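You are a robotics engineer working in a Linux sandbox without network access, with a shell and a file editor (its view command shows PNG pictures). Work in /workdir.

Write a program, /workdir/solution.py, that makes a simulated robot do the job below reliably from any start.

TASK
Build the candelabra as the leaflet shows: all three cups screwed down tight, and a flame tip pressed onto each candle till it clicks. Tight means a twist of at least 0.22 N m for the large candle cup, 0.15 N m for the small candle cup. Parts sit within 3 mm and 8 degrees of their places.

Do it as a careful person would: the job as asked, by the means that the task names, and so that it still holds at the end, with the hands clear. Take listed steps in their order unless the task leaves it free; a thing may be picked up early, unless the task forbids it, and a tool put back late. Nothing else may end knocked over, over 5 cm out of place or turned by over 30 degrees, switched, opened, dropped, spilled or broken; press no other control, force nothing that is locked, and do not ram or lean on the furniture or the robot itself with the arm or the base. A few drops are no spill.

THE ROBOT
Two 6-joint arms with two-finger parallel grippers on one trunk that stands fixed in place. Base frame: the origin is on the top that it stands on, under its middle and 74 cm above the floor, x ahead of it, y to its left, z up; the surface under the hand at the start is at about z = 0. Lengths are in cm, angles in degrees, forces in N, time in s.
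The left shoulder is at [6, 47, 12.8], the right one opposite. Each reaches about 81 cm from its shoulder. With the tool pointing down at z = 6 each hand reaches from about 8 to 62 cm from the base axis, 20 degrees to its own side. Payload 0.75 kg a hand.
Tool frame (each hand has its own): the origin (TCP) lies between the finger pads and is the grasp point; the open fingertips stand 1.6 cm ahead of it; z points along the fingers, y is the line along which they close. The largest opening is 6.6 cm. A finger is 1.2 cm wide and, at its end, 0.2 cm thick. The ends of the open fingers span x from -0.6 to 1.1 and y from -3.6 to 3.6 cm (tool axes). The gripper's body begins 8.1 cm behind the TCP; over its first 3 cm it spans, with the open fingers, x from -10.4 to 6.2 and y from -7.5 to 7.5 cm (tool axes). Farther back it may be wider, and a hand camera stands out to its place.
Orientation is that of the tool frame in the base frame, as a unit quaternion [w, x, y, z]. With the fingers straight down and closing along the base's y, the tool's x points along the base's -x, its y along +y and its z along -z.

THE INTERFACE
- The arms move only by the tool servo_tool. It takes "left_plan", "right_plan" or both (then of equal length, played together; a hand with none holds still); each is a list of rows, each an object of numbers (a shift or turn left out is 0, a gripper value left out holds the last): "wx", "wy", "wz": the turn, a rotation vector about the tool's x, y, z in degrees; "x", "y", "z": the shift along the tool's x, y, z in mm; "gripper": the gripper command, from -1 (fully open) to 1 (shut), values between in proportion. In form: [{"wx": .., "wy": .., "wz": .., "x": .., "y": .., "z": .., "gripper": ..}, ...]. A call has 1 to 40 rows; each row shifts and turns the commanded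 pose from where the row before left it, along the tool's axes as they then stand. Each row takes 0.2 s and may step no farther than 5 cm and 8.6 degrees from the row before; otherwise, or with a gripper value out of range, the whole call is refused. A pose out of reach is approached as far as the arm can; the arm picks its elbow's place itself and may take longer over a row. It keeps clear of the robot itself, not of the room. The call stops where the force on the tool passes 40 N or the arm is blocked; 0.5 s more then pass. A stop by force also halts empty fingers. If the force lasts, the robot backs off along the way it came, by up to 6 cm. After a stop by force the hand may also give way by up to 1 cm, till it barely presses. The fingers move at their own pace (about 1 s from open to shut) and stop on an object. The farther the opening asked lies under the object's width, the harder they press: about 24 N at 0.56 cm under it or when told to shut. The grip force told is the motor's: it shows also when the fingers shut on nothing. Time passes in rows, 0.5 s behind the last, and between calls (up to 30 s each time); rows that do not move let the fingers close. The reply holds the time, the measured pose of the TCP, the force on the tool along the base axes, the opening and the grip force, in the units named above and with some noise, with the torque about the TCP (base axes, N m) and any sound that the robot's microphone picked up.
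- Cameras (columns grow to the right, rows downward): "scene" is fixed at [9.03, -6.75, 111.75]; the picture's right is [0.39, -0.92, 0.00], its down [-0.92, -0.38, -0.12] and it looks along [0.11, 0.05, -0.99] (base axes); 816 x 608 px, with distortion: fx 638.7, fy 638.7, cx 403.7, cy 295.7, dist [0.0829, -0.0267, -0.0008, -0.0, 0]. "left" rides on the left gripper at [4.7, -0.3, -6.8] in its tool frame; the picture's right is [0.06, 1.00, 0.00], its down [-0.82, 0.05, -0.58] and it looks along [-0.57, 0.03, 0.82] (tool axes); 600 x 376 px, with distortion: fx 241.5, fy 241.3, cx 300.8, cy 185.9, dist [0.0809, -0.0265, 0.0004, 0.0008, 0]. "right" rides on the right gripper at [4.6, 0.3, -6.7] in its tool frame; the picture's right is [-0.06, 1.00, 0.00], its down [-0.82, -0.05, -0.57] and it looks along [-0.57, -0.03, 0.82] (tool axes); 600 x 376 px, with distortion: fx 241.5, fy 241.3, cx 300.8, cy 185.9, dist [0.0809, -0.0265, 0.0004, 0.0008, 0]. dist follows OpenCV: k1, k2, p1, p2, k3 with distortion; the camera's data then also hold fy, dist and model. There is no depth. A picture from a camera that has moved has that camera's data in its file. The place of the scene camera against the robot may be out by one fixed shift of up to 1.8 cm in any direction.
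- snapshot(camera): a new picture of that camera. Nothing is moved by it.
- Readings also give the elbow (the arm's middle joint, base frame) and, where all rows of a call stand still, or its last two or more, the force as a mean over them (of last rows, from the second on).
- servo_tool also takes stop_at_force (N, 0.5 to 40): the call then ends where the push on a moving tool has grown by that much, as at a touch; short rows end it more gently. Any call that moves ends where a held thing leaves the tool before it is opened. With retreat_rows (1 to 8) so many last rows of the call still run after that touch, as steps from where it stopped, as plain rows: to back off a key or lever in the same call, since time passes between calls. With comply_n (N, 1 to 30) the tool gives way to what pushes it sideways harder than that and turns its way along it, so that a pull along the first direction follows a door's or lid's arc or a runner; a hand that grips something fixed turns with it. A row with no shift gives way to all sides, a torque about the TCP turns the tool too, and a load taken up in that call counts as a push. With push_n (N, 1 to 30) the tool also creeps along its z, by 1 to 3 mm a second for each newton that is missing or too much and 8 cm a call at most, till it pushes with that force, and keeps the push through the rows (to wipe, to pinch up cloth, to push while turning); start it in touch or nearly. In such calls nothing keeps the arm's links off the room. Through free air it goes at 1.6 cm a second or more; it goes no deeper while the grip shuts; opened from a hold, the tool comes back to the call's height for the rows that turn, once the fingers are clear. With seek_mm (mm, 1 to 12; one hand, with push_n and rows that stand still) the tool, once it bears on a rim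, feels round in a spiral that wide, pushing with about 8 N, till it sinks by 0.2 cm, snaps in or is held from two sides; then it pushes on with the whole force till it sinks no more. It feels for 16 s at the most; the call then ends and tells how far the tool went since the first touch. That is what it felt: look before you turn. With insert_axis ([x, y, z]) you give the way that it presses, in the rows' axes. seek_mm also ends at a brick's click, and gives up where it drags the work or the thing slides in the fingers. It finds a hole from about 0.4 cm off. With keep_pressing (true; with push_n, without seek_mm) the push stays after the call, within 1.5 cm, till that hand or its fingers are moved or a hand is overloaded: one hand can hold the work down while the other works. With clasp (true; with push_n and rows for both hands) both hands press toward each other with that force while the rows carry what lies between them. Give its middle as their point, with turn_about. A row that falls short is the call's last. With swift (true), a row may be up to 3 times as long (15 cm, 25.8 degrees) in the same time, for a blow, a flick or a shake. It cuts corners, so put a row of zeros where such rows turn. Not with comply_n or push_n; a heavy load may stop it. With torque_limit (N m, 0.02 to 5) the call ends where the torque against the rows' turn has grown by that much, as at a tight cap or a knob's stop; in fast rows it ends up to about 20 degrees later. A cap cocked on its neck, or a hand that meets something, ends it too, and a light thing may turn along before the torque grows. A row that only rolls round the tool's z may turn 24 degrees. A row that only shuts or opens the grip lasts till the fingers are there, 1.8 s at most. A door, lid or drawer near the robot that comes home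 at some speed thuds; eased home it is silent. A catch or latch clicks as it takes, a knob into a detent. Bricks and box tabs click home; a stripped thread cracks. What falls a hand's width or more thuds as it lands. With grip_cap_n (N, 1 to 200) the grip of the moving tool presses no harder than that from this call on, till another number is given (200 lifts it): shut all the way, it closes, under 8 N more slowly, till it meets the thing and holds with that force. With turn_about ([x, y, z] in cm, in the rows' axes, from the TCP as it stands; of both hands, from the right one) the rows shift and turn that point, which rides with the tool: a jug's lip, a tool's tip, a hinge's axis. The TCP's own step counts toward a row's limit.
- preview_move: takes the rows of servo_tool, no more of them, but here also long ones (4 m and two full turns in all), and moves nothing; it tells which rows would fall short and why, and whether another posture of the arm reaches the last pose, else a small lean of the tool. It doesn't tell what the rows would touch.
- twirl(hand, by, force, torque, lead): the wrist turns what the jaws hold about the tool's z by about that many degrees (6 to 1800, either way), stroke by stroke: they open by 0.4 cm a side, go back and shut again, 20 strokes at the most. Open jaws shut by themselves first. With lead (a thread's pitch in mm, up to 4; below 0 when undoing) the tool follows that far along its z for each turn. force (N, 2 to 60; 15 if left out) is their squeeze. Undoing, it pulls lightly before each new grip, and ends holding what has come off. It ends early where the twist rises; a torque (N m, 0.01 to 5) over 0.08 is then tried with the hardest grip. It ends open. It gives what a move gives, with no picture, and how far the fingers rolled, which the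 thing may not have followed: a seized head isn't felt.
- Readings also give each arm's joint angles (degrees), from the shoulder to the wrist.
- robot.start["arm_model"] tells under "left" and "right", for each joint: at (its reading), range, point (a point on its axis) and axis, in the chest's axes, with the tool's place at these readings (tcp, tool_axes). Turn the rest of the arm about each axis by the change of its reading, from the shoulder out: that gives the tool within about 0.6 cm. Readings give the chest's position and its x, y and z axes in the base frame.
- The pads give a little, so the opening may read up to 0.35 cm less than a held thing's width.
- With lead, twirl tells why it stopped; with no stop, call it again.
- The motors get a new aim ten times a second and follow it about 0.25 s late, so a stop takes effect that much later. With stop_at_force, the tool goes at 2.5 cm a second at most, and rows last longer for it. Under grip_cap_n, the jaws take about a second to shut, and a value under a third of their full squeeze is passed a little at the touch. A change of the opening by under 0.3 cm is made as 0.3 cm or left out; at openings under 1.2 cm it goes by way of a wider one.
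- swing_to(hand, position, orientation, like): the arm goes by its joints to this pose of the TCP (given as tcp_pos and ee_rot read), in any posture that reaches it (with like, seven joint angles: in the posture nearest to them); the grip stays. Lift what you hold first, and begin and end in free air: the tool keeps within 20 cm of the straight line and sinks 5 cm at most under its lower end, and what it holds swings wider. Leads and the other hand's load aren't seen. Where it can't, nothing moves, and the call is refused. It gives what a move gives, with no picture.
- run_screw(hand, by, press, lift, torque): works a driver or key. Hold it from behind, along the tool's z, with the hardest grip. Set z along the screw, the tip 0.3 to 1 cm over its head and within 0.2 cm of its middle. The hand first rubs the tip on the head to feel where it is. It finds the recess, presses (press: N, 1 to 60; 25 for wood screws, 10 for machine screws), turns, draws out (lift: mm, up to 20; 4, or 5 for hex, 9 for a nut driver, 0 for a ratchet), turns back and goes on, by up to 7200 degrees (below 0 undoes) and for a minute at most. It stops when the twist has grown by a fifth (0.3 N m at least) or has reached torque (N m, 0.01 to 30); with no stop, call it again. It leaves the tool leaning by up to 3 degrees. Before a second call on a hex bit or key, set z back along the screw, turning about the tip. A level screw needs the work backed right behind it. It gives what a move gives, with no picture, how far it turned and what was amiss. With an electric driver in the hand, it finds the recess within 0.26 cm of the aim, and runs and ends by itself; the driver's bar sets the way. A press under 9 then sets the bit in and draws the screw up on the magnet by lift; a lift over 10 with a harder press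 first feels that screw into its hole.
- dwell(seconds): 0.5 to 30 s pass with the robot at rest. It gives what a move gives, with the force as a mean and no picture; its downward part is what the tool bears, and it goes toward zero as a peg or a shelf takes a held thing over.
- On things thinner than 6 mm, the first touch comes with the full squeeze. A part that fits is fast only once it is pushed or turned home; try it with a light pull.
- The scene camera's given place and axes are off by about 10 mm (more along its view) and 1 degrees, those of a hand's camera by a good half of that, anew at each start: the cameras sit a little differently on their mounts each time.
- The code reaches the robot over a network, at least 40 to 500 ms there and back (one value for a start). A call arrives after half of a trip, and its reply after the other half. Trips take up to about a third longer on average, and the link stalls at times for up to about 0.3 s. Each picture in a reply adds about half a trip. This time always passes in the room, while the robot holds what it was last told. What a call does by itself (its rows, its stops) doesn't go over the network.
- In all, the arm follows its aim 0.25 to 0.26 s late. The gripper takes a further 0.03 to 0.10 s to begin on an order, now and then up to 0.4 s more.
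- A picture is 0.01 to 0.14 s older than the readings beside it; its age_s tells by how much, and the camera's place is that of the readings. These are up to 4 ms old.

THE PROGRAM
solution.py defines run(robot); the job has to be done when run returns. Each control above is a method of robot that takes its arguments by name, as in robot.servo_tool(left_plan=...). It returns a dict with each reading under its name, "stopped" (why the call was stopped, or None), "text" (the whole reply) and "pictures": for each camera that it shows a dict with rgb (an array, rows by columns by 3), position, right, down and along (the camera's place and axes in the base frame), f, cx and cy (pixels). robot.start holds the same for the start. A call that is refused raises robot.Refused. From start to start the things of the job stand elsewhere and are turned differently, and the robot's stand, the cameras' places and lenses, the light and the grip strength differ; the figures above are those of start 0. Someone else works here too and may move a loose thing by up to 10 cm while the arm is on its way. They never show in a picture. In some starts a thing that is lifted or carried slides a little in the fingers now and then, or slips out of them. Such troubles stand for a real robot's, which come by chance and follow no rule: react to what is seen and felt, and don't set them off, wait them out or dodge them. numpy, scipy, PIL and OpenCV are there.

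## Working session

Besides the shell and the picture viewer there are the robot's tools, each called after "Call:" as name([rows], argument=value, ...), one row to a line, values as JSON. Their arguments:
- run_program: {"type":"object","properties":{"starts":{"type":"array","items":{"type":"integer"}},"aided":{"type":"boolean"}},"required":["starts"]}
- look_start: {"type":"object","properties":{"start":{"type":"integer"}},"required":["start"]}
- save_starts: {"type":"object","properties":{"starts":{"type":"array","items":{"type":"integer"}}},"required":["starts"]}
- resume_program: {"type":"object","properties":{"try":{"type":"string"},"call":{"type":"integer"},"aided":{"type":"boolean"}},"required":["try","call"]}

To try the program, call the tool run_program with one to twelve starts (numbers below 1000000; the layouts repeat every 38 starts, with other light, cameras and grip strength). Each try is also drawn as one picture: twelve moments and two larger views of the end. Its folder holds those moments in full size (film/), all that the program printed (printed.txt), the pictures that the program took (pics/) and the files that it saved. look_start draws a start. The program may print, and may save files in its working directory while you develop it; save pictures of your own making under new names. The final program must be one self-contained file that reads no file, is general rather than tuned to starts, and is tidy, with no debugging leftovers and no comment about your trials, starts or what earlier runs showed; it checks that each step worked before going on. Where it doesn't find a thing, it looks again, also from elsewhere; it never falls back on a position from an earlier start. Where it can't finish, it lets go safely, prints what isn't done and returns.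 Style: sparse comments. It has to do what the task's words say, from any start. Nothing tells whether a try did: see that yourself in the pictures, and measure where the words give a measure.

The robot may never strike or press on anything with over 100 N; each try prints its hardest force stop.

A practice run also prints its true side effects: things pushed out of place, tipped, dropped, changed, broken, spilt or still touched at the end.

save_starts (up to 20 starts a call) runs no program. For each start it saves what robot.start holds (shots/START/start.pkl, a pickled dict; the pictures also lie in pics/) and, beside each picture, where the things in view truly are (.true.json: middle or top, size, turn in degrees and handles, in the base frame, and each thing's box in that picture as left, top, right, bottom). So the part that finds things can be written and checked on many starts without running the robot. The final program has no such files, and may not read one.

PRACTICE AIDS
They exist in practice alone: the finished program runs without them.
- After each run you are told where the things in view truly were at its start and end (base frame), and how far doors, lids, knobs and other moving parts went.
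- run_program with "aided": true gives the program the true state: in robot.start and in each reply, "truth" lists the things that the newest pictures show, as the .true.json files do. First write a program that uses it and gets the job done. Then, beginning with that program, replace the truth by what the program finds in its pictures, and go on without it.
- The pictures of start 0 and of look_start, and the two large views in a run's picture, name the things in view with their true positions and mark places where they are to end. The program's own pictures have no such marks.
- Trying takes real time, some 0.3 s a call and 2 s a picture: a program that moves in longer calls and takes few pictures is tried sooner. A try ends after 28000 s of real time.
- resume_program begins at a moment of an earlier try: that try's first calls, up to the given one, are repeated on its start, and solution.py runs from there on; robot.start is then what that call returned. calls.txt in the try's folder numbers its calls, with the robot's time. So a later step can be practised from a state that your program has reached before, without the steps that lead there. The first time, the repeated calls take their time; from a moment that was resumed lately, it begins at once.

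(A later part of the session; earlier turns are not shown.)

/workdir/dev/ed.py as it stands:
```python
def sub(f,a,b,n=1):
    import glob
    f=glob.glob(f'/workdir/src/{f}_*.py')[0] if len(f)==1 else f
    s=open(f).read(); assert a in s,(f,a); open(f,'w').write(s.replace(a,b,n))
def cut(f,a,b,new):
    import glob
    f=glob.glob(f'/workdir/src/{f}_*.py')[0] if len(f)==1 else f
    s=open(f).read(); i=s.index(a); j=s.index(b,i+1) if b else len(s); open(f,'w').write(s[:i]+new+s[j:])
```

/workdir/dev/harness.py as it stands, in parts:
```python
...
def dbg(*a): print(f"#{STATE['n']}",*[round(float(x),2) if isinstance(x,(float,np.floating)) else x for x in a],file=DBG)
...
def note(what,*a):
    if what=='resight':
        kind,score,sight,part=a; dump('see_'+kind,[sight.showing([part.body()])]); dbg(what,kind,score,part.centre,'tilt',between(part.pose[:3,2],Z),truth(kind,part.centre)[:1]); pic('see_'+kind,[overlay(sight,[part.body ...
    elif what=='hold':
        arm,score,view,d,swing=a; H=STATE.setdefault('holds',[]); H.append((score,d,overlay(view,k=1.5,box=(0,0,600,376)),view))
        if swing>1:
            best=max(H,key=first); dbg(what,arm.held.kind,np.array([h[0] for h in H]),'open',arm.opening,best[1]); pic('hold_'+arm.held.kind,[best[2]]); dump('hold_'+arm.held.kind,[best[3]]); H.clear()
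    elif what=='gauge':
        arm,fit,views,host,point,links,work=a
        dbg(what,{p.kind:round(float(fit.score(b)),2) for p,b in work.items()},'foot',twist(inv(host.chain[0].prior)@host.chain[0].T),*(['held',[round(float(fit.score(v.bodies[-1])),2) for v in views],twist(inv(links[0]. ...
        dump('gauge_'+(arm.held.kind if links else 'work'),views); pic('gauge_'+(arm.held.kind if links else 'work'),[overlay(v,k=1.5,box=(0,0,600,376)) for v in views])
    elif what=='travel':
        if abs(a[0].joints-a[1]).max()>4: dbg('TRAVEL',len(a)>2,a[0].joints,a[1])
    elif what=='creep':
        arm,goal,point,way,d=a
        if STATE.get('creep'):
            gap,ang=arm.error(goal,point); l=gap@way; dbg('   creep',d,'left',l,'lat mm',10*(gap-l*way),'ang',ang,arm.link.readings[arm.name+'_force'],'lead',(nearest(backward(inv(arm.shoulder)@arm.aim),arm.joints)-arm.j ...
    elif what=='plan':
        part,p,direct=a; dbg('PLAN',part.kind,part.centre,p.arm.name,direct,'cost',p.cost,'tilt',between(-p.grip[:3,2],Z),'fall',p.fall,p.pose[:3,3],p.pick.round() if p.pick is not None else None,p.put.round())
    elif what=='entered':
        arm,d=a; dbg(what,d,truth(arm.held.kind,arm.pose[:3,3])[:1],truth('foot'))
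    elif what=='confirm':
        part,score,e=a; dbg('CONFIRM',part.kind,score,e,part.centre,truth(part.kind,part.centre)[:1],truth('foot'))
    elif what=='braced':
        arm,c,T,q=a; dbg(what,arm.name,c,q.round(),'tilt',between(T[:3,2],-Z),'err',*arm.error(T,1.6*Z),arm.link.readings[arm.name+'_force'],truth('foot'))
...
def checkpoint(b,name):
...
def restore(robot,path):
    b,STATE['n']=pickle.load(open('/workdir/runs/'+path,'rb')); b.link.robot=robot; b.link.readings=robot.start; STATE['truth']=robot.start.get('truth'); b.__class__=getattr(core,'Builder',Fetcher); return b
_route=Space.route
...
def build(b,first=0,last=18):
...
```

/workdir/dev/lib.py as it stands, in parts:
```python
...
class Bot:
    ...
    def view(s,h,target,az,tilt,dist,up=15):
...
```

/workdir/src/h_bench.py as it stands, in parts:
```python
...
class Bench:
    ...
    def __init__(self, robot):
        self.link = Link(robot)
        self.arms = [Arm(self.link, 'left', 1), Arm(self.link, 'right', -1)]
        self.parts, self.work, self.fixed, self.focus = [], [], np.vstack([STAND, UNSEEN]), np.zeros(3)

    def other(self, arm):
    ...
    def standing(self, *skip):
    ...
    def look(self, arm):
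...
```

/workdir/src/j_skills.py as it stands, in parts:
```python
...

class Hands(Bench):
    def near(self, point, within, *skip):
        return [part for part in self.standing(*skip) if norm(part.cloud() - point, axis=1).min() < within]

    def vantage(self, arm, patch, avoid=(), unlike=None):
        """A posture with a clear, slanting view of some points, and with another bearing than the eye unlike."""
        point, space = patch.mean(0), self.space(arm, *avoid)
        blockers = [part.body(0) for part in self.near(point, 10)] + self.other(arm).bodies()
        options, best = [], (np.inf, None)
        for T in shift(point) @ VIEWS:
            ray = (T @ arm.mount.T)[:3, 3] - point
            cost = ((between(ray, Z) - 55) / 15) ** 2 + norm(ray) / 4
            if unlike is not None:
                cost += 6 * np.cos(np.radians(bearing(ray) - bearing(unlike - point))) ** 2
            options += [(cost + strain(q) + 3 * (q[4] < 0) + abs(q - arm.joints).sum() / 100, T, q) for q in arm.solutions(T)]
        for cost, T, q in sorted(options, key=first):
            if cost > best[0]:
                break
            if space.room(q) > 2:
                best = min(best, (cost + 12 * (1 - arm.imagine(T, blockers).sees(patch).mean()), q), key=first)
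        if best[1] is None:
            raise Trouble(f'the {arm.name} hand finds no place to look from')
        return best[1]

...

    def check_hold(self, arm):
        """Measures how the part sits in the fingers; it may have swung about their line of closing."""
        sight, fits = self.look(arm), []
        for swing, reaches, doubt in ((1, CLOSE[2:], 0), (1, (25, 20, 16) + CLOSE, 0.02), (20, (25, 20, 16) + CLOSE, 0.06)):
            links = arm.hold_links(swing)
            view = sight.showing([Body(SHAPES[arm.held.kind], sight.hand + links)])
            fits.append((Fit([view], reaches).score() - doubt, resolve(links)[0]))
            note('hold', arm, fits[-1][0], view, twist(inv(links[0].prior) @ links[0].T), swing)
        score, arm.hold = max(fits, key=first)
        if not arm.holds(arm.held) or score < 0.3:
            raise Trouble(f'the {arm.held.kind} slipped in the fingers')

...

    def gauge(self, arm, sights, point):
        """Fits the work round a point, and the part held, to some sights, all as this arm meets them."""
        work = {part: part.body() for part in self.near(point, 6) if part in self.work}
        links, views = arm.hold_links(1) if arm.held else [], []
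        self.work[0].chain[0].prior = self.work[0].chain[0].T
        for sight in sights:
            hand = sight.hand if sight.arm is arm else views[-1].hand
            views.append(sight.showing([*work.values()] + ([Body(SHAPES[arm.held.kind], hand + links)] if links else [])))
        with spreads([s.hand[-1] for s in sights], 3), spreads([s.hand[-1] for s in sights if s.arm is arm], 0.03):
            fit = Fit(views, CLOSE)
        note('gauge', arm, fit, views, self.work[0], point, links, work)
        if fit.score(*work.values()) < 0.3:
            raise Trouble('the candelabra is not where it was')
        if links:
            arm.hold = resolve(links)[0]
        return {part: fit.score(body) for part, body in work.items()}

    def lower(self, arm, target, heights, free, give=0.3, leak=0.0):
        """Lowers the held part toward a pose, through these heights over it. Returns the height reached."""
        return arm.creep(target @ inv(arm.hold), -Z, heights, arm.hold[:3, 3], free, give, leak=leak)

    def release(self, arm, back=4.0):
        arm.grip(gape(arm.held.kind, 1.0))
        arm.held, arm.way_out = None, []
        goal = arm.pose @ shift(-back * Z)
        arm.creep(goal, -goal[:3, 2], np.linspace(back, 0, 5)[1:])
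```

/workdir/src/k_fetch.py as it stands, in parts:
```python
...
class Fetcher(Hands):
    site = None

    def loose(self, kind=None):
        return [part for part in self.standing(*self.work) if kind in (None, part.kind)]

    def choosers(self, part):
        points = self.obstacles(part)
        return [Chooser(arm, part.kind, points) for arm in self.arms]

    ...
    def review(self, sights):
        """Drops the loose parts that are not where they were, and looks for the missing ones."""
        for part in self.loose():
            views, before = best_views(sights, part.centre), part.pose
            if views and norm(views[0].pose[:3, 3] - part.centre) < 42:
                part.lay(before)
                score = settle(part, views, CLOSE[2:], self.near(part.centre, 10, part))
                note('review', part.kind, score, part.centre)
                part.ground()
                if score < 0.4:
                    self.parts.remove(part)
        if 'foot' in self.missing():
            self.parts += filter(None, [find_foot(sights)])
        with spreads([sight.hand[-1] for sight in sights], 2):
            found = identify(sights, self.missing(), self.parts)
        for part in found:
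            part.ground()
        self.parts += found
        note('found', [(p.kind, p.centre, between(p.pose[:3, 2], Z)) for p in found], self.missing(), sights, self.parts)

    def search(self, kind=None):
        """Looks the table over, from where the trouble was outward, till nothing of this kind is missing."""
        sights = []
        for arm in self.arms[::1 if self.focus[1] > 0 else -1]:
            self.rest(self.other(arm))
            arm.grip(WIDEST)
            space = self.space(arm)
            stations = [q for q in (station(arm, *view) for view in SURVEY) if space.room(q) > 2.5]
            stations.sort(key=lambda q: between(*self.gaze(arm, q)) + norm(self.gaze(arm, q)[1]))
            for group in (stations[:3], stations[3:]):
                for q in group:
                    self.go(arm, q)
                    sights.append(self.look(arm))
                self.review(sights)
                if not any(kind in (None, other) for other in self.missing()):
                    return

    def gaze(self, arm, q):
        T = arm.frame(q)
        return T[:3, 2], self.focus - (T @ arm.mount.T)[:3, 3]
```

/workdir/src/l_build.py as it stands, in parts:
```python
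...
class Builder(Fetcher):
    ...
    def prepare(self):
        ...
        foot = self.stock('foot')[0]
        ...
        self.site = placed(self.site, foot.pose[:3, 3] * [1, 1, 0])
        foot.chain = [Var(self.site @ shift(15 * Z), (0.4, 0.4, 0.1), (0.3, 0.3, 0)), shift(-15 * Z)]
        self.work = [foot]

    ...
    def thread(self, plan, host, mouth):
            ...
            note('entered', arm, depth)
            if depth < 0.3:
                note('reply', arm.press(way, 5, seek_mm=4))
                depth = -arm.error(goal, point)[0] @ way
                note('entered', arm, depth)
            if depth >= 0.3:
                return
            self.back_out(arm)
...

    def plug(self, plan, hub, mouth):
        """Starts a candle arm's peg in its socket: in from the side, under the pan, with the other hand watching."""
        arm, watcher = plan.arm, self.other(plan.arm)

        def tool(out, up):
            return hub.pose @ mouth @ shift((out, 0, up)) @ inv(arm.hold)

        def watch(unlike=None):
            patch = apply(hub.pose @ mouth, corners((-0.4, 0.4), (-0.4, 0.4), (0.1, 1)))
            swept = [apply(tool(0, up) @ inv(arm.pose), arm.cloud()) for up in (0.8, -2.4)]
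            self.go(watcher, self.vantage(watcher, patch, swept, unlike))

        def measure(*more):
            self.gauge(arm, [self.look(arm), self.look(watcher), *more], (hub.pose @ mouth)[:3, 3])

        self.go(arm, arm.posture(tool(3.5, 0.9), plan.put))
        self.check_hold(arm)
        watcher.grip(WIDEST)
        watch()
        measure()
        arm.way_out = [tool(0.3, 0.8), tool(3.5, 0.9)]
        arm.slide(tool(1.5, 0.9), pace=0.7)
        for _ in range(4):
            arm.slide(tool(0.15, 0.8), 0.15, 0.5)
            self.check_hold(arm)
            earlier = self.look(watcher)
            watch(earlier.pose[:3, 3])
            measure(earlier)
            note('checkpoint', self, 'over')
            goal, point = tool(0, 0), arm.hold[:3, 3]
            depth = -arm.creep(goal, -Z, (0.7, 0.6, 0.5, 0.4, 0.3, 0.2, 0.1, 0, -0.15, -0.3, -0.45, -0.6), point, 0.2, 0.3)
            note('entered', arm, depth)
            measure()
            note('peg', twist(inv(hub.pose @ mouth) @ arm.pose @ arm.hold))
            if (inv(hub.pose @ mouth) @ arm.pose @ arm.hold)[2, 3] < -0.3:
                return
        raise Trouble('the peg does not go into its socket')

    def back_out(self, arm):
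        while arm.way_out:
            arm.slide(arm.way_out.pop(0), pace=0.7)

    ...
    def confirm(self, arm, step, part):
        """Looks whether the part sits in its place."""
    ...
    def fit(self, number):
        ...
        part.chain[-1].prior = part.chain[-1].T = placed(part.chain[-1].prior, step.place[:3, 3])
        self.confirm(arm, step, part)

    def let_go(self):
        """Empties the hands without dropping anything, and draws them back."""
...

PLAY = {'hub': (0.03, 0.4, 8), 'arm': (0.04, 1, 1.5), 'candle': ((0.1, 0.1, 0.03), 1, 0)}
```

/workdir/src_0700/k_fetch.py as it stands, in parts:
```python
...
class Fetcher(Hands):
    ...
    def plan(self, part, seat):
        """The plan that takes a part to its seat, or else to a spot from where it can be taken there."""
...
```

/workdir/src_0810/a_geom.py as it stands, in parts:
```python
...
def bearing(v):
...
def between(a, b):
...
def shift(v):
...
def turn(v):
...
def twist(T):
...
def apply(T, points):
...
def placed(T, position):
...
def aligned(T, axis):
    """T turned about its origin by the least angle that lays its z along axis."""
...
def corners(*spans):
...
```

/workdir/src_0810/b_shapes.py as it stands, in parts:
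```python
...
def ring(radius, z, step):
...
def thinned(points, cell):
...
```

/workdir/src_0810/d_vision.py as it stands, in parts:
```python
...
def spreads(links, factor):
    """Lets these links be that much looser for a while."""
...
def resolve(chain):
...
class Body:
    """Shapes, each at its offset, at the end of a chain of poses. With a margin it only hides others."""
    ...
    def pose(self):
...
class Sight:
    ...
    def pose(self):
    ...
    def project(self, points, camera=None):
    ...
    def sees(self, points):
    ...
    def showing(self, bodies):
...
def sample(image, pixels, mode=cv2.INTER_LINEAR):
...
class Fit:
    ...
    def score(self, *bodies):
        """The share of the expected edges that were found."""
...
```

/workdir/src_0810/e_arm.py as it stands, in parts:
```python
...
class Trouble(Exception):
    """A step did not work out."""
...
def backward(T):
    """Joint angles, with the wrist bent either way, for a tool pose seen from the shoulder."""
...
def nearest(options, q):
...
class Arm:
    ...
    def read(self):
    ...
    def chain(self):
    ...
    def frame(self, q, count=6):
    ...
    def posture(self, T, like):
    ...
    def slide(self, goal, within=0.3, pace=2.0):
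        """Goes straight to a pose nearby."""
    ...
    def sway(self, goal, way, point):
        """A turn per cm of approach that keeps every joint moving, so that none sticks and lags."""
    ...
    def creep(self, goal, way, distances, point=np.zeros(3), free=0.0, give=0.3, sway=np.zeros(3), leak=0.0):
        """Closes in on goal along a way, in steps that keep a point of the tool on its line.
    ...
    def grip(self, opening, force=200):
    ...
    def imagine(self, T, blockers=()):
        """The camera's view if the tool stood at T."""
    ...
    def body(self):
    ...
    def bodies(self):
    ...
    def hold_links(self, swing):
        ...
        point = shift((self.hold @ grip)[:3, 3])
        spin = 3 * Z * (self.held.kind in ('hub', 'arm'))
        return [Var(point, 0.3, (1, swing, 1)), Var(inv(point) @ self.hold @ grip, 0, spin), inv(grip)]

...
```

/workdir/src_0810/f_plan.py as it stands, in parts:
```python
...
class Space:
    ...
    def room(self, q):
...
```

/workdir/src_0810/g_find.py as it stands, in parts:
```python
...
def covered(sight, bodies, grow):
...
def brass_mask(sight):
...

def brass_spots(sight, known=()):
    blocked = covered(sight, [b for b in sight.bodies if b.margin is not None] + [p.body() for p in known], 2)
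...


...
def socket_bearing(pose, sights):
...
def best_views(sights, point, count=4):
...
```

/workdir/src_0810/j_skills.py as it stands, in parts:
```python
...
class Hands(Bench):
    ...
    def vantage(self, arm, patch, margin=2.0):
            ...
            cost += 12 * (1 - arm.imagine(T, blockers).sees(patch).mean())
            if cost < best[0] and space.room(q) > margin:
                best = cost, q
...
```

View /workdir/v/a.png

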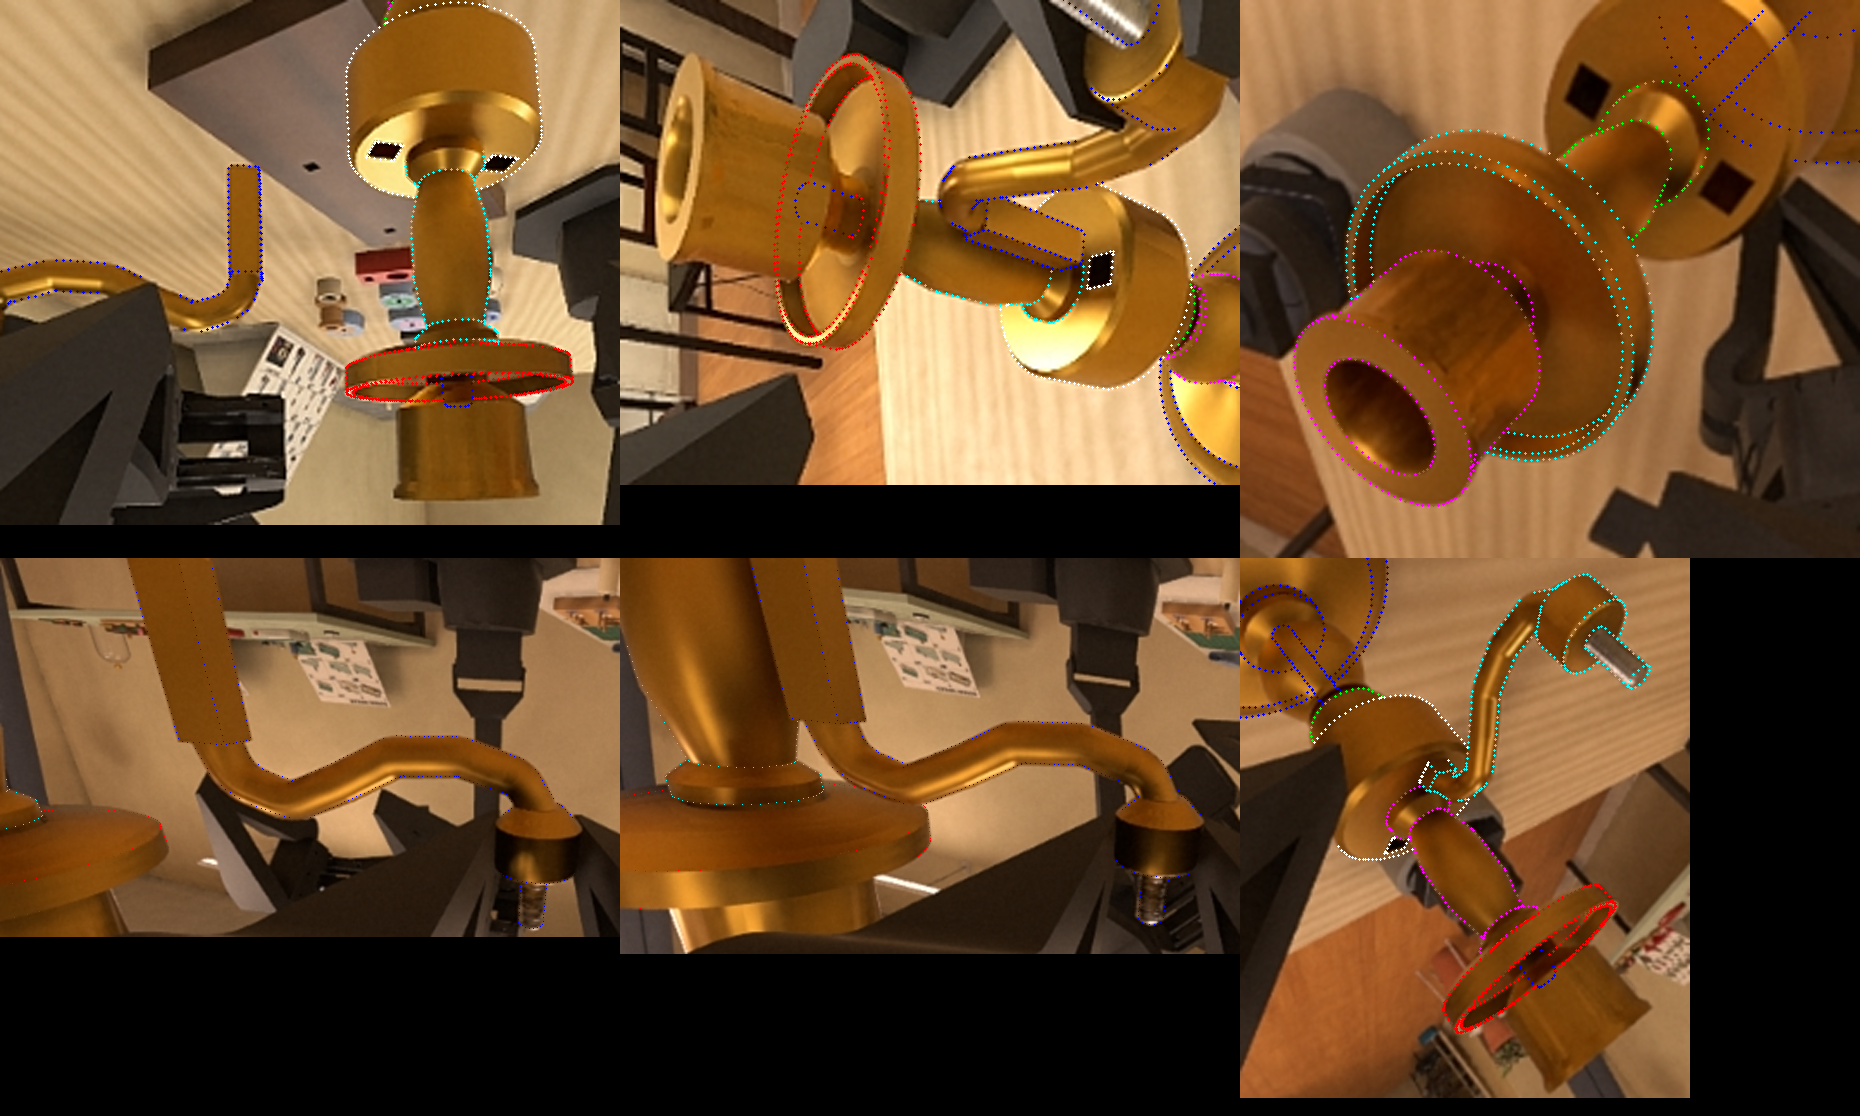

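```bash
cd /workdir; python - <<'E'
import sys; sys.path.insert(0,'dev')
from ed import *
cut('j',"    def gauge(","    def lower",'''    def gauge(self, arm, sights, point):
        """Fits the work, and the part held, to some sights, as this arm meets them. Tells how well each part shows."""
        work = {part: part.body() for part in self.standing() if part in self.work}
        links, views = arm.hold_links(1) if arm.held else [], []
        footing = self.work[0].chain[0]
        footing.prior = level(footing.T)
        for sight in sights:
            hand = sight.hand if sight.arm is arm else sights[0].hand
            views.append(sight.showing([*work.values()] + ([Body(SHAPES[arm.held.kind], hand + links)] if links else [])))
        with spreads([s.hand[-1] for s in sights], 3), spreads([s.hand[-1] for s in sights if s.arm is arm], 0.03):
            fit = Fit(views, CLOSE)
        note('gauge', arm, fit, views, self.work[0], point, links, work)
        if fit.score(*(work[part] for part in self.near(point, 5) if part in work)) < 0.3:
            raise Trouble('the candelabra is not where it was')
        if links:
            arm.hold = resolve(links)[0]
        return {part: fit.score(body) for part, body in work.items()}

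    def locate(self, sights, reach):
        """Finds the candelabra anew after it may have slid by up to reach, and spun."""
        footing, plate = self.work[0].chain[0], ring(5.5, 0.9 - WAIST, 1.5)
        brass = [apply(part.pose, SKINS[part.kind]) for part in self.work if part.kind in SKINS]
        points = np.vstack([plate, plate * [0.6, 0.6, 1], *(thinned(apply(inv(footing.T), P), 1.0) for P in brass)])
        maps = [(sight, brass_votes(sight, self.loose())) for sight in sights]
        spins = range(-60, 61, 4) if len(self.work) > 7 else [0]
        for span, step, angles in ((reach, 1, [0]), (1, 1, spins), (0.6, 0.3, [0])):
            shifts = corners(*[np.arange(-span, span + 0.1, step)] * 2, [0])
            poses = np.array([shift(v) @ level(footing.T) @ turn(Z * a) for v in shifts for a in angles])
            cloud = np.einsum('nij,mj->nmi', poses[:, :3, :3], points) + poses[:, None, :3, 3]
            footing.T = poses[sum(sample(votes, sight.project(cloud)).sum(1) for sight, votes in maps).argmax()]
        sights = best_views(sights, footing.T[:3, 3] - 4 * Z, 3) or sights
        self.gauge(sights[0].arm, sights, footing.T[:3, 3])
        if 3 < len(self.work) <= 7:
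            footing.T = footing.T @ turn(Z * socket_bearing(self.work[3].pose, sights))
            self.gauge(sights[0].arm, sights, footing.T[:3, 3])
        self.site = shift(-WAIST * Z) @ level(footing.T)

    def overlook(self, arm):
        """Looks at the whole candelabra."""
        hub = self.work[3].pose
        patch = np.vstack([corners((-SOCKET, SOCKET), (-0.3, 0.3), [2.9]), ring(4, -7.5, 6), corners((-8, 8), [0], [7.5])])
        self.go(arm, self.vantage(arm, apply(hub, patch), margin=3.5))
        arm.grip(WIDEST)
        self.locate([self.look(arm)], 3)

''')
sub('j',"def vantage(self, arm, patch, avoid=(), unlike=None):","def vantage(self, arm, patch, avoid=(), unlike=None, margin=2.0):")
sub('j',"space.room(q) > 2:","space.room(q) > margin:")
sub('j',"\n\nclass Hands(Bench):\n",'''WAIST = 12


def level(T):
    """The link that carries the candelabra at its waist, set upright on the table."""
    return shift((*T[:2, 3], WAIST)) @ turn(Z * bearing(T[:, 0]))


class Hands(Bench):
    def loose(self, kind=None):
        return [part for part in self.standing(*self.work) if kind in (None, part.kind)]

''')
cut('k',"    site = None","    def choosers","")
sub('h',"        self.parts, self.work, self.fixed, self.focus = [], [], np.vstack([STAND, UNSEEN]), np.zeros(3)\n",
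"        self.parts, self.work, self.fixed = [], [], np.vstack([STAND, UNSEEN])\n        self.site, self.focus = np.eye(4), np.zeros(3)\n")
sub('g',"def brass_spots(",'''def brass_votes(sight, known):
    """1 on brass, -1 on other things and 0 on what is known or in the way."""
    blocked = covered(sight, [b for b in sight.bodies if b.margin is not None] + [p.body() for p in known], 2)
    blocked[[0, -1]] = blocked[:, [0, -1]] = True
    return np.where(blocked, 0, 2.0 * brass_mask(sight) - 1).astype(np.float32)


def brass_spots(''')
sub('l',"[Var(self.site @ shift(15 * Z), (0.4, 0.4, 0.1), (0.3, 0.3, 0)), shift(-15 * Z)]","[Var(level(self.site), (0.4, 0.4, 0.15), (0.5, 0.5, 2)), shift(-WAIST * Z)]")
sub('l',"PLAY = {'hub': (0.03, 0.4, 8), 'arm'","PLAY = {'arm'")
cut('l',"    def plug(","    def back_out",'''    def plug(self, plan, hub, mouth):
        """Starts a candle arm's peg in its socket: in from the side, under the pan, with the other hand watching."""
        arm, watcher = plan.arm, self.other(plan.arm)

        def tool(out, up):
            return hub.pose @ mouth @ shift((out, 0, up)) @ inv(arm.hold)

        def watch(unlike):
            patch = np.vstack([corners((-0.4, 0.4), (-0.4, 0.4), (0.1, 1, 2.5)), ring(2.6, 0.1, 2) - SOCKET * X])
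            swept = [apply(tool(0, up) @ inv(arm.pose), arm.cloud()) for up in (0.8, -2.4)]
            self.go(watcher, self.vantage(watcher, apply(hub.pose @ mouth, patch), swept, unlike))

        def measure(*earlier):
            self.gauge(arm, [self.look(arm), self.look(watcher), *earlier], (hub.pose @ mouth)[:3, 3])
            return -(inv(hub.pose @ mouth) @ arm.pose @ arm.hold)[2, 3]

        self.go(arm, arm.posture(tool(3.5, 0.9), plan.put))
        self.check_hold(arm)
        watcher.grip(WIDEST)
        watch(apply(hub.pose @ mouth, 9 * X))
        measure()
        arm.way_out = [tool(0.3, 0.8), tool(3.5, 0.9)]
        arm.slide(tool(1.5, 0.9), pace=0.7)
        for count in range(5):
            arm.slide(tool(0.15, 0.8), 0.15, 0.5)
            earlier = [self.look(watcher)] if count else []
            if earlier:
                watch(earlier[0].pose[:3, 3])
            measure(*earlier)
            note('checkpoint', self, 'over')
            goal, point = tool(0, 0), arm.hold[:3, 3]
            heights = np.r_[0.75, np.arange(0.7, 0, -0.1), np.arange(0, -0.81, -0.2)]
            depth = -arm.creep(goal, -Z, heights, point, 0.2, 0.35, arm.sway(goal, -Z, point) * [1, 1, 0.5])
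            note('entered', arm, depth)
            if min(depth, measure()) > 0.3:
                return
            note('peg', twist(inv(hub.pose @ mouth) @ arm.pose @ arm.hold))
            arm.creep(shift((0.7 + depth) * Z) @ arm.pose, Z, np.linspace(0.7 + depth, 0, 6)[1:], point)
            self.check_hold(arm)
        raise Trouble('the peg does not go into its socket')

''')
sub('l',"""        self.confirm(arm, step, part)

""","""        if step.kind in ('hub', *TORQUES):
            self.overlook(arm)
        self.confirm(arm, step, part)

""")
sub('k',"""        for part in self.loose():
            views, before""","""        if self.work:
            self.locate(sights, 11)
        for part in self.loose():
            views, before""")
s=open('dev/harness.py').read()
s=s.replace("b.__class__=getattr(core,'Builder',Fetcher); return b","""b.__class__=Builder
    if b.work and b.work[0].chain[1][2,3]==-15:
        v=b.work[0].chain[0]; v.T=v.prior=v.T@shift(-3*Z); v.spread=np.array([.4,.4,.15,.5,.5,2]); b.work[0].chain[1][2,3]=-12
        if len(b.work)>3: h=b.work[3].chain[-1]; h.spread[5]=0; h.prior=placed(aligned(h.T,Z),h.prior[:3,3])
    return b""")
s=s.replace("{p.kind:round(float(fit.score(b)),2) for p,b in work.items()}","' '.join(f'{p.kind[:1]}{p.kind[6:7]}{fit.score(b)*100:.0f}' for p,b in work.items())")
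open('dev/harness.py','w').write(s)
E
grep -n dwell runs/036_start14/calls.txt | tail -4
cat > solution.py <<'E'
import sys; sys.path.insert(0,'/workdir/dev')
from harness import *
def run(robot):
    try:
        STATE.update(keep=False,over=True,dump=('pan','work','cup','candle','flame')); b=restore(robot,'036_start14/ck_7.pkl')
        b.overlook(b.arms[0])
        for n in range(8,19): b.fit(n); checkpoint(b,str(n))
    except Exception: dbg(traceback.format_exc()); print('failed')
E
```

```text
638:638 985.9 s dwell
663:663 1014.3 s dwell
685:685 1041.1 s dwell
713:713 1074.3 s dwell
```

Call:
resume_program(try="036_start14", call=713, aided=true)

```text
start 14: the program ran to its end; ended at 1278 s after 149 calls; force stops 0; side effects: none; picture: runs/037_start14/film.png
truly, at the start (base frame, cm): candelabra foot middle [17.0, -17.0, 9.9], turned 1.0 degrees; vase column middle [14.1, -3.0, 2.4], turned -129.0 degrees; column bead middle [19.3, -31.5, 1.0], turned -48.0 degrees; arm hub middle [14.4, 8.6, 1.4], turned 112.0 degrees; upper column middle [34.8, 8.3, 2.8], turned 10.0 degrees; large drip pan middle [31.4, -18.5, 2.6], turned -88.0 degrees; candle arm middle [42.6, 7.1, 0.7], turned -82.0 degrees; small drip pan middle [31.7, -27.0, 2.6], turned -88.0 degrees; candle arm middle [27.2, 0.8, 1.5], turned -155.0 degrees; small drip pan middle [31.1, -10.0, 2.6], turned -88.0 degrees; battery candle middle [43.5, -34.9, 3.4], turned 134.0 degrees; battery candle middle [23.4, -37.4, 3.4], turned 114.0 degrees; battery candle middle [29.5, -47.1, 3.4], turned 12.0 degrees; large candle cup middle [3.6, 30.0, 1.7], turned -69.0 degrees; small candle cup middle [35.9, -40.5, 1.7], turned -82.0 degrees; small candle cup middle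 [45.1, -12.7, 1.7], turned 12.0 degrees
truly, at the end (base frame, cm): candelabra foot middle [20.6, 9.6, 9.9], turned 4.0 degrees; vase column middle [20.6, 9.6, 5.4], turned 157.0 degrees; column bead middle [20.6, 9.7, 8.8], turned 85.0 degrees; arm hub middle [20.6, 9.7, 11.2], turned -28.0 degrees; upper column middle [20.6, 9.7, 15.4], turned 72.0 degrees; large drip pan middle [20.7, 9.6, 18.7], turned 1.0 degrees; candle arm middle [41.6, 5.5, 0.7], turned 103.0 degrees; small drip pan middle [31.7, -27.1, 2.6], turned -88.0 degrees; candle arm middle [11.8, 17.0, 0.7], turned 4.0 degrees; small drip pan middle [31.0, -10.2, 2.6], turned -88.0 degrees; battery candle middle [43.5, -34.9, 3.4], turned 134.0 degrees; battery candle middle [23.4, -37.4, 3.4], turned 114.0 degrees; large candle cup middle [20.6, 9.6, 20.3], turned -91.0 degrees; small candle cup middle [35.9, -40.5, 1.7], turned -82.0 degrees; small candle cup middle [45.1, -12.7, 1.7], turned 12.0 degrees; flame tip middle [20.9, 34.7, 3.7], turned -75.0 degrees
failed
```

```bash
cd /workdir; cat runs/037_start14/debug.txt | cut -c1-250; sed -n '595,600p;710,716p' runs/037_start14/calls.txt; sed -n '595,600p;710,716p' runs/036_start14/calls.txt
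```

```text
#715 gauge f73 b86 v68 uc84 lc68 a24 lp73 h44 foot [ 0.05 -0.05  0.15  0.01 -0.24  2.03]
#715 PLAN arm [27.18  0.47  1.52] right True cost 5.14 tilt 25.0 fall 0.0 [19.45  8.44 10.31] [ 83.  23. 118. -99.  29. 112.] [84. 16. 85. -7. 52. 16.]
#719 resight arm 0.76 [27.28  0.57  1.5 ] tilt 28.78 [([27.2, 0.8, 1.5], -155.0, 29)]
#723 resight arm 0.79 [27.22  0.48  1.54] tilt 28.7 [([27.2, 0.8, 1.5], -155.0, 29)]
#729 reached -0.07 (array([-0.04, -0.06,  0.02]), array([0.17, 0.08, 0.05]))
#736 hold arm [0.78 0.75 0.71] open 1.66 [ 0.08 -0.   -0.11  0.12 -0.01 -0.12]
#738 hold arm [0.51 0.46 0.59] open 1.66 [ 0.08  0.01  0.15 -0.4  10.59 -0.15]
#742 gauge f75 b59 v63 uc68 lc64 a18 lp75 h67 foot [-0.12 -0.1   0.08 -0.29  0.41 -1.07] held [0.69, 0.68] [ 0.02  0.01 -0.05 -0.03 -1.33  0.27] doubt [0.3  0.42 0.29]
#748 gauge f71 b57 v63 uc79 lc64 a23 lp75 h60 foot [ 0.03 -0.07  0.07 -0.22  0.47  0.55] held [0.66, 0.76] [-0.04 -0.03  0.07  0.42 -0.08 -0.34] doubt [0.23 0.28 0.2 ]
#749 CHECKPOINT over8 cpu 12.99 t 1136.7
#758 entered -0.39 [([17.1, 6.3, 16.3], -139.0, 1)] [([20.6, 9.6, 9.9], 4.0, 0)]
#760 gauge f76 b70 v65 uc77 lc65 a25 lp74 h64 foot [-0.02  0.06  0.12 -0.19  0.62 -0.91] held [0.71, 0.74] [ 0.   -0.    0.    0.17  0.   -0.14] doubt [0.24 0.28 0.19]
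#760 peg [-0.21  0.22  0.35  0.2   0.66  0.9 ]
#766 hold arm [0.73 0.72 0.61] open 1.66 [ 0.04  0.   -0.04  0.1  -0.66 -0.08]
#774 gauge f79 b61 v62 uc78 lc45 a14 lp70 h68 foot [ 0.01  0.01  0.11 -0.13  0.35  0.44] held [0.71, 0.66, 0.71] [-0.01  0.   -0.   -0.02  0.57  0.04] doubt [0.22 0.24 0.18]
#775 CHECKPOINT over8 cpu 20.24 t 1170.1
#785 entered -0.26 [([16.8, 6.5, 16.3], -139.0, 1)] [([20.6, 9.6, 9.9], 4.0, 0)]
#787 gauge f84 b75 v60 uc71 lc37 a9 lp64 h69 foot [ 0.    0.01  0.05 -0.23  0.42 -1.17] held [0.73, 0.85] [-0.   -0.   -0.   -0.07  0.03  0.04] doubt [0.27 0.26 0.22]
#787 peg [-0.11 -0.06  0.33 -0.22  0.31  1.19]
#793 hold arm [0.69 0.67 0.62] open 1.66 [-0.   -0.    0.01  0.15  0.14 -0.11]
#803 gauge f80 b73 v62 uc76 lc43 a15 lp64 h67 foot [-0.05 -0.05  0.09 -0.09  0.43 -0.87] held [0.69, 0.82, 0.76] [ 0.01 -0.   -0.01 -0.01 -0.06 -0.01] doubt [0.2  0.24 0.17]
#804 CHECKPOINT over8 cpu 26.85 t 1205.7
#817 entered 0.59 [([16.6, 6.5, 15.6], -144.0, 5)] [([20.6, 9.6, 9.9], 4.0, 0)]
#819 gauge f73 b62 v62 uc73 lc62 a25 lp68 h63 foot [ 0.01  0.05  0.09 -0.15  0.5   1.88] held [0.71, 0.73] [-0.    0.02 -0.03  0.79 -4.38 -0.14] doubt [0.23 0.29 0.22]
#819 peg [-0.16  0.09 -0.07 -0.02  4.86 -5.63]
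#825 hold arm [0.69 0.61 0.66] open 1.66 [ 0.02 -0.   -0.02 -0.3   0.74 -0.04]
#833 gauge f73 b55 v57 uc73 lc45 a27 lp72 h68 foot [ 0.07 -0.02  0.06 -0.15  0.48  1.79] held [0.68, 0.74, 0.73] [-0.01 -0.02  0.05  0.34 -2.07 -0.06] doubt [0.23 0.25 0.16]
#834 CHECKPOINT over8 cpu 33.8 t 1244.2
#847 entered 0.8 [([16.7, 6.2, 15.6], -142.0, 10)] [([20.6, 9.6, 9.9], 4.0, 0)]
#849 gauge f74 b66 v57 uc70 lc71 a28 lp74 h65 foot [-0.11  0.01  0.11 -0.26  0.22 -0.02] held [0.69, 0.23] [ 0.09 -0.   -0.1   0.68 -2.16 -0.33] doubt [0.33 0.32 0.35]
#853 down -0.3
#854 SOUND heard thud
#862 gauge f77 b64 v66 uc86 a17 lc77 a17 lp67 h45 foot [ 0.04 -0.07  0.06 -0.18  0.43  2.35]
#862 gauge f77 b64 v68 uc86 a21 lc77 a18 lp70 h51 foot [ 0.    0.    0.06 -0.19  0.46  2.09]
#862 gauge f75 b71 v68 uc87 a22 lc77 a19 lp67 h48 foot [ 0.   -0.    0.07 -0.16  0.47  2.44]
#862 gauge f75 b64 v65 uc86 a13 lc76 a21 lp68 h64 foot [ 0.01  0.01  0.06 -0.18  0.54  2.16]
#862 gauge f74 b64 v65 uc83 a18 lc77 a20 lp66 h67 foot [ 0.01  0.    0.06 -0.18  0.58  0.34]
#862 CONFIRM arm 0.22 [-0.01  0.01  0.53 -0.9   0.71 -0.3 ] [17.63  5.39 14.16] [([11.8, 17.0, 0.7], 4.0, 90)] [([20.6, 9.6, 9.9], 4.0, 0)]
#862 Traceback (most recent call last):
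  File "solution.py", line 7, in run
    for n in range(8,19): b.fit(n); checkpoint(b,str(n))
                          ~~~~~^^^
  File "/workdir/src/l_build.py", line 291, in fit
    self.confirm(arm, step, part)
    ~~~~~~~~~~~~^^^^^^^^^^^^^^^^^
  File "/workdir/src/l_build.py", line 270, in confirm
    raise Trouble(f'the {part.kind} is not on its seat')
core.Trouble: the arm is not on its seat

595 918.4 s servo_tool
596 918.5 s snapshot
597 920.0 s dwell
598 926.9 s servo_tool
599 929.1 s servo_tool
600 932.8 s servo_tool
710 1068.8 s servo_tool
711 1071.5 s servo_tool
712 1071.7 s snapshot
713 1073.3 s dwell
714 1081.4 s servo_tool
715 1081.6 s snapshot
716 1088.4 s servo_tool
595 918.4 s servo_tool
596 918.5 s snapshot
597 920.0 s dwell
598 926.9 s servo_tool
599 929.1 s servo_tool
600 932.8 s servo_tool
710 1069.9 s servo_tool
711 1072.6 s servo_tool
712 1072.7 s snapshot
713 1074.3 s dwell
```

View /workdir/runs/037_start14/film.png

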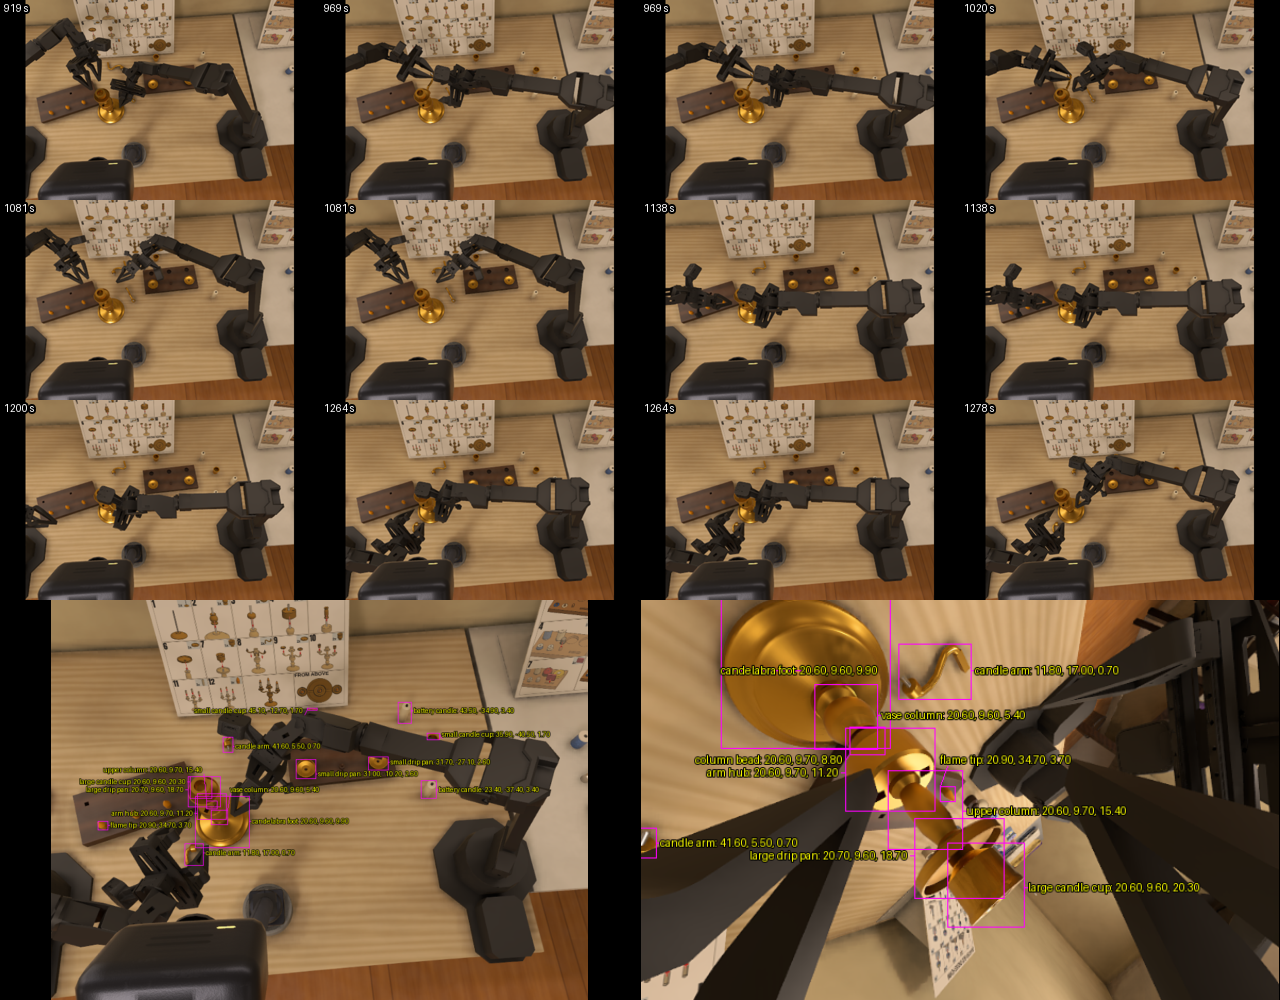

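```bash
cd /workdir; python - <<'E'
import sys; sys.path.insert(0,'dev')
from ed import *
sub('j',"""        return {part: fit.score(body) for part, body in work.items()}
""","""        scores = {part: fit.score(body) for part, body in work.items()}
        return {**scores, arm.held: min(fit.score(view.bodies[-1]) for view in views)} if links else scores
""")
sub('j',"""        spin = 3 * Z * (self.held.kind in ('hub', 'arm'))""","",0) if 0 else None
sub('e',"spin = 3 * Z * (self.held.kind in ('hub', 'arm'))","spin = {'hub': 3 * Z, 'arm': (0, swing / 2, 3)}.get(self.held.kind, 0)")
sub('j',"""            footing.T = poses[sum(sample(votes, sight.project(cloud)).sum(1) for sight, votes in maps).argmax()]
""","""            worth = sum(sample(votes, sight.project(cloud)).mean(1) for sight, votes in maps)
            footing.T = poses[(worth - 0.01 * norm(poses - level(footing.T), axis=(1, 2))).argmax()]
""")
sub('k',"""        if self.work:
            self.locate(sights, 11)
""","""        if self.work and best_views(sights, self.work[0].centre):
            self.locate(sights, 11)
""")
sub('k',"stations.sort(key=lambda q: between(*self.gaze(arm, q)) + norm(self.gaze(arm, q)[1]))","stations.sort(key=lambda q: -self.prospect(arm.imagine(arm.frame(q))))")
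cut('k',"    def gaze(",None,'''    def prospect(self, view):
        """How well a view shows the table round the trouble."""
        patch = self.focus * [1, 1, 0] + np.vstack([ring(2, 0, 2), ring(8, 0, 5)])
        return view.sees(patch).mean() / norm(view.pose[:3, 3] - patch.mean(0))
''')
sub('l',"""            self.gauge(arm, [self.look(arm), self.look(watcher), *earlier], (hub.pose @ mouth)[:3, 3])
            return -(inv(hub.pose @ mouth) @ arm.pose @ arm.hold)[2, 3]
""","""            sights = [self.look(arm), self.look(watcher), *earlier]
            self.check_hold(arm, sights[0])
            self.gauge(arm, sights, (hub.pose @ mouth)[:3, 3])
            return twist(inv(hub.pose @ mouth) @ arm.pose @ arm.hold)
""")
sub('l',"""            if min(depth, measure()) > 0.3:
                return
            note('peg', twist(inv(hub.pose @ mouth) @ arm.pose @ arm.hold))
""","""            peg = measure()
            note('peg', peg)
            if min(depth, -peg[2]) > 0.3 and norm(peg[:2]) < 0.25 and norm(peg[3:5]) < 4:
                return
""")
sub('l',"""6)[1:], point)
            self.check_hold(arm)
""","""6)[1:], point)
""")
sub('j',"def check_hold(self, arm):","def check_hold(self, arm, sight=None):")
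sub('j',"sight, fits = self.look(arm), []","sight, fits = sight or self.look(arm), []")
sub('j',"""        scores = {part: fit.score(body) for part, body in work.items()}
        return {**scores, arm.held: min(fit.score(view.bodies[-1]) for view in views)} if links else scores
""","""        return {part: fit.score(body) for part, body in work.items()}
""")
sub('l',"""            if depth < 0.3:
                note('reply'""","""            if depth < 0.3 and not self.link.clicks:
                note('reply'""")
sub('l',"            if depth >= 0.3:\n","            if depth >= 0.3 or self.link.clicks:\n")
s=open('dev/harness.py').read()
s=s.replace("if STATE.get('creep'):","if STATE.get('creep') is True or (arm.held and arm.held.kind in STATE.get('creep',()) and arm.way_out and way[2]<-.9):")
s=s.replace("arm.link.readings[arm.name+'_force'],'lead',(nearest(backward(inv(arm.shoulder)@arm.aim),arm.joints)-arm.joints).round(1))","arm.link.readings[arm.name+'_force'][2])")
s=s.replace("dbg('   creep',d,'left',l,'lat mm',10*(gap-l*way),'ang',ang,","dbg('  c',d,l,(10*(gap-l*way))[:2].round(1),ang.round(1),")
open('dev/harness.py','w').write(s)
E
cat > solution.py <<'E'
import sys; sys.path.insert(0,'/workdir/dev')
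from harness import *
def run(robot):
    try:
        STATE.update(keep=False,over=True,creep=('arm','flame'),dump=('pan','work','cup','candle','flame')); b=restore(robot,'035_start14/ck_6.pkl')
        b.overlook(b.arms[0])
        build(b,7,18)
    except Exception: dbg(traceback.format_exc()); print('failed')
E
```

```text
(no output)
```

Call:
resume_program(try="035_start14", call=597, aided=true)

```text
start 14: the program ran to its end; ended at 1228 s after 200 calls; force stops 0; side effects: none; picture: runs/038_start14/film.png
truly, at the start (base frame, cm): candelabra foot middle [17.0, -17.0, 9.9], turned 1.0 degrees; vase column middle [14.1, -3.0, 2.4], turned -129.0 degrees; column bead middle [19.3, -31.5, 1.0], turned -48.0 degrees; arm hub middle [14.4, 8.6, 1.4], turned 112.0 degrees; upper column middle [34.8, 8.3, 2.8], turned 10.0 degrees; large drip pan middle [31.4, -18.5, 2.6], turned -88.0 degrees; candle arm middle [42.6, 7.1, 0.7], turned -82.0 degrees; small drip pan middle [31.7, -27.0, 2.6], turned -88.0 degrees; candle arm middle [27.2, 0.8, 1.5], turned -155.0 degrees; small drip pan middle [31.1, -10.0, 2.6], turned -88.0 degrees; battery candle middle [43.5, -34.9, 3.4], turned 134.0 degrees; battery candle middle [23.4, -37.4, 3.4], turned 114.0 degrees; battery candle middle [29.5, -47.1, 3.4], turned 12.0 degrees; large candle cup middle [3.6, 30.0, 1.7], turned -69.0 degrees; small candle cup middle [35.9, -40.5, 1.7], turned -82.0 degrees; small candle cup middle [45.1, -12.7, 1.7], turned 12.0 degrees
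truly, at the end (base frame, cm): candelabra foot middle [20.6, 9.6, 9.9], turned 4.0 degrees; vase column middle [20.6, 9.6, 5.4], turned 157.0 degrees; column bead middle [20.6, 9.7, 8.8], turned 85.0 degrees; arm hub middle [20.6, 9.7, 11.2], turned -28.0 degrees; upper column middle [20.5, 9.7, 15.4], turned 72.0 degrees; large drip pan middle [20.7, 9.6, 18.7], turned 1.0 degrees; candle arm middle [25.1, 7.4, 14.4], turned -28.0 degrees; small drip pan middle [31.7, -27.1, 2.6], turned -88.0 degrees; candle arm middle [27.2, 0.8, 1.5], turned -155.0 degrees; small drip pan middle [31.0, -10.2, 2.6], turned -88.0 degrees; battery candle middle [43.5, -34.9, 3.4], turned 134.0 degrees; battery candle middle [23.4, -37.4, 3.4], turned 114.0 degrees; battery candle middle [29.5, -47.1, 3.4], turned 12.0 degrees; large candle cup middle [20.6, 9.6, 20.3], turned -91.0 degrees; small candle cup middle [35.9, -40.5, 1.7], turned -82.0 degrees; small candle cup middle [45.1, -12.7, 1.7], turned 12.0 degrees
Trouble: the arm sits 1.0 cm too high.
Trouble: the fingers missed the arm.
Trouble: the fingers missed the arm.
Trouble: the fingers missed the arm.
Trouble: the fingers missed the arm.
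Trouble: the fingers missed the arm.
failed
```

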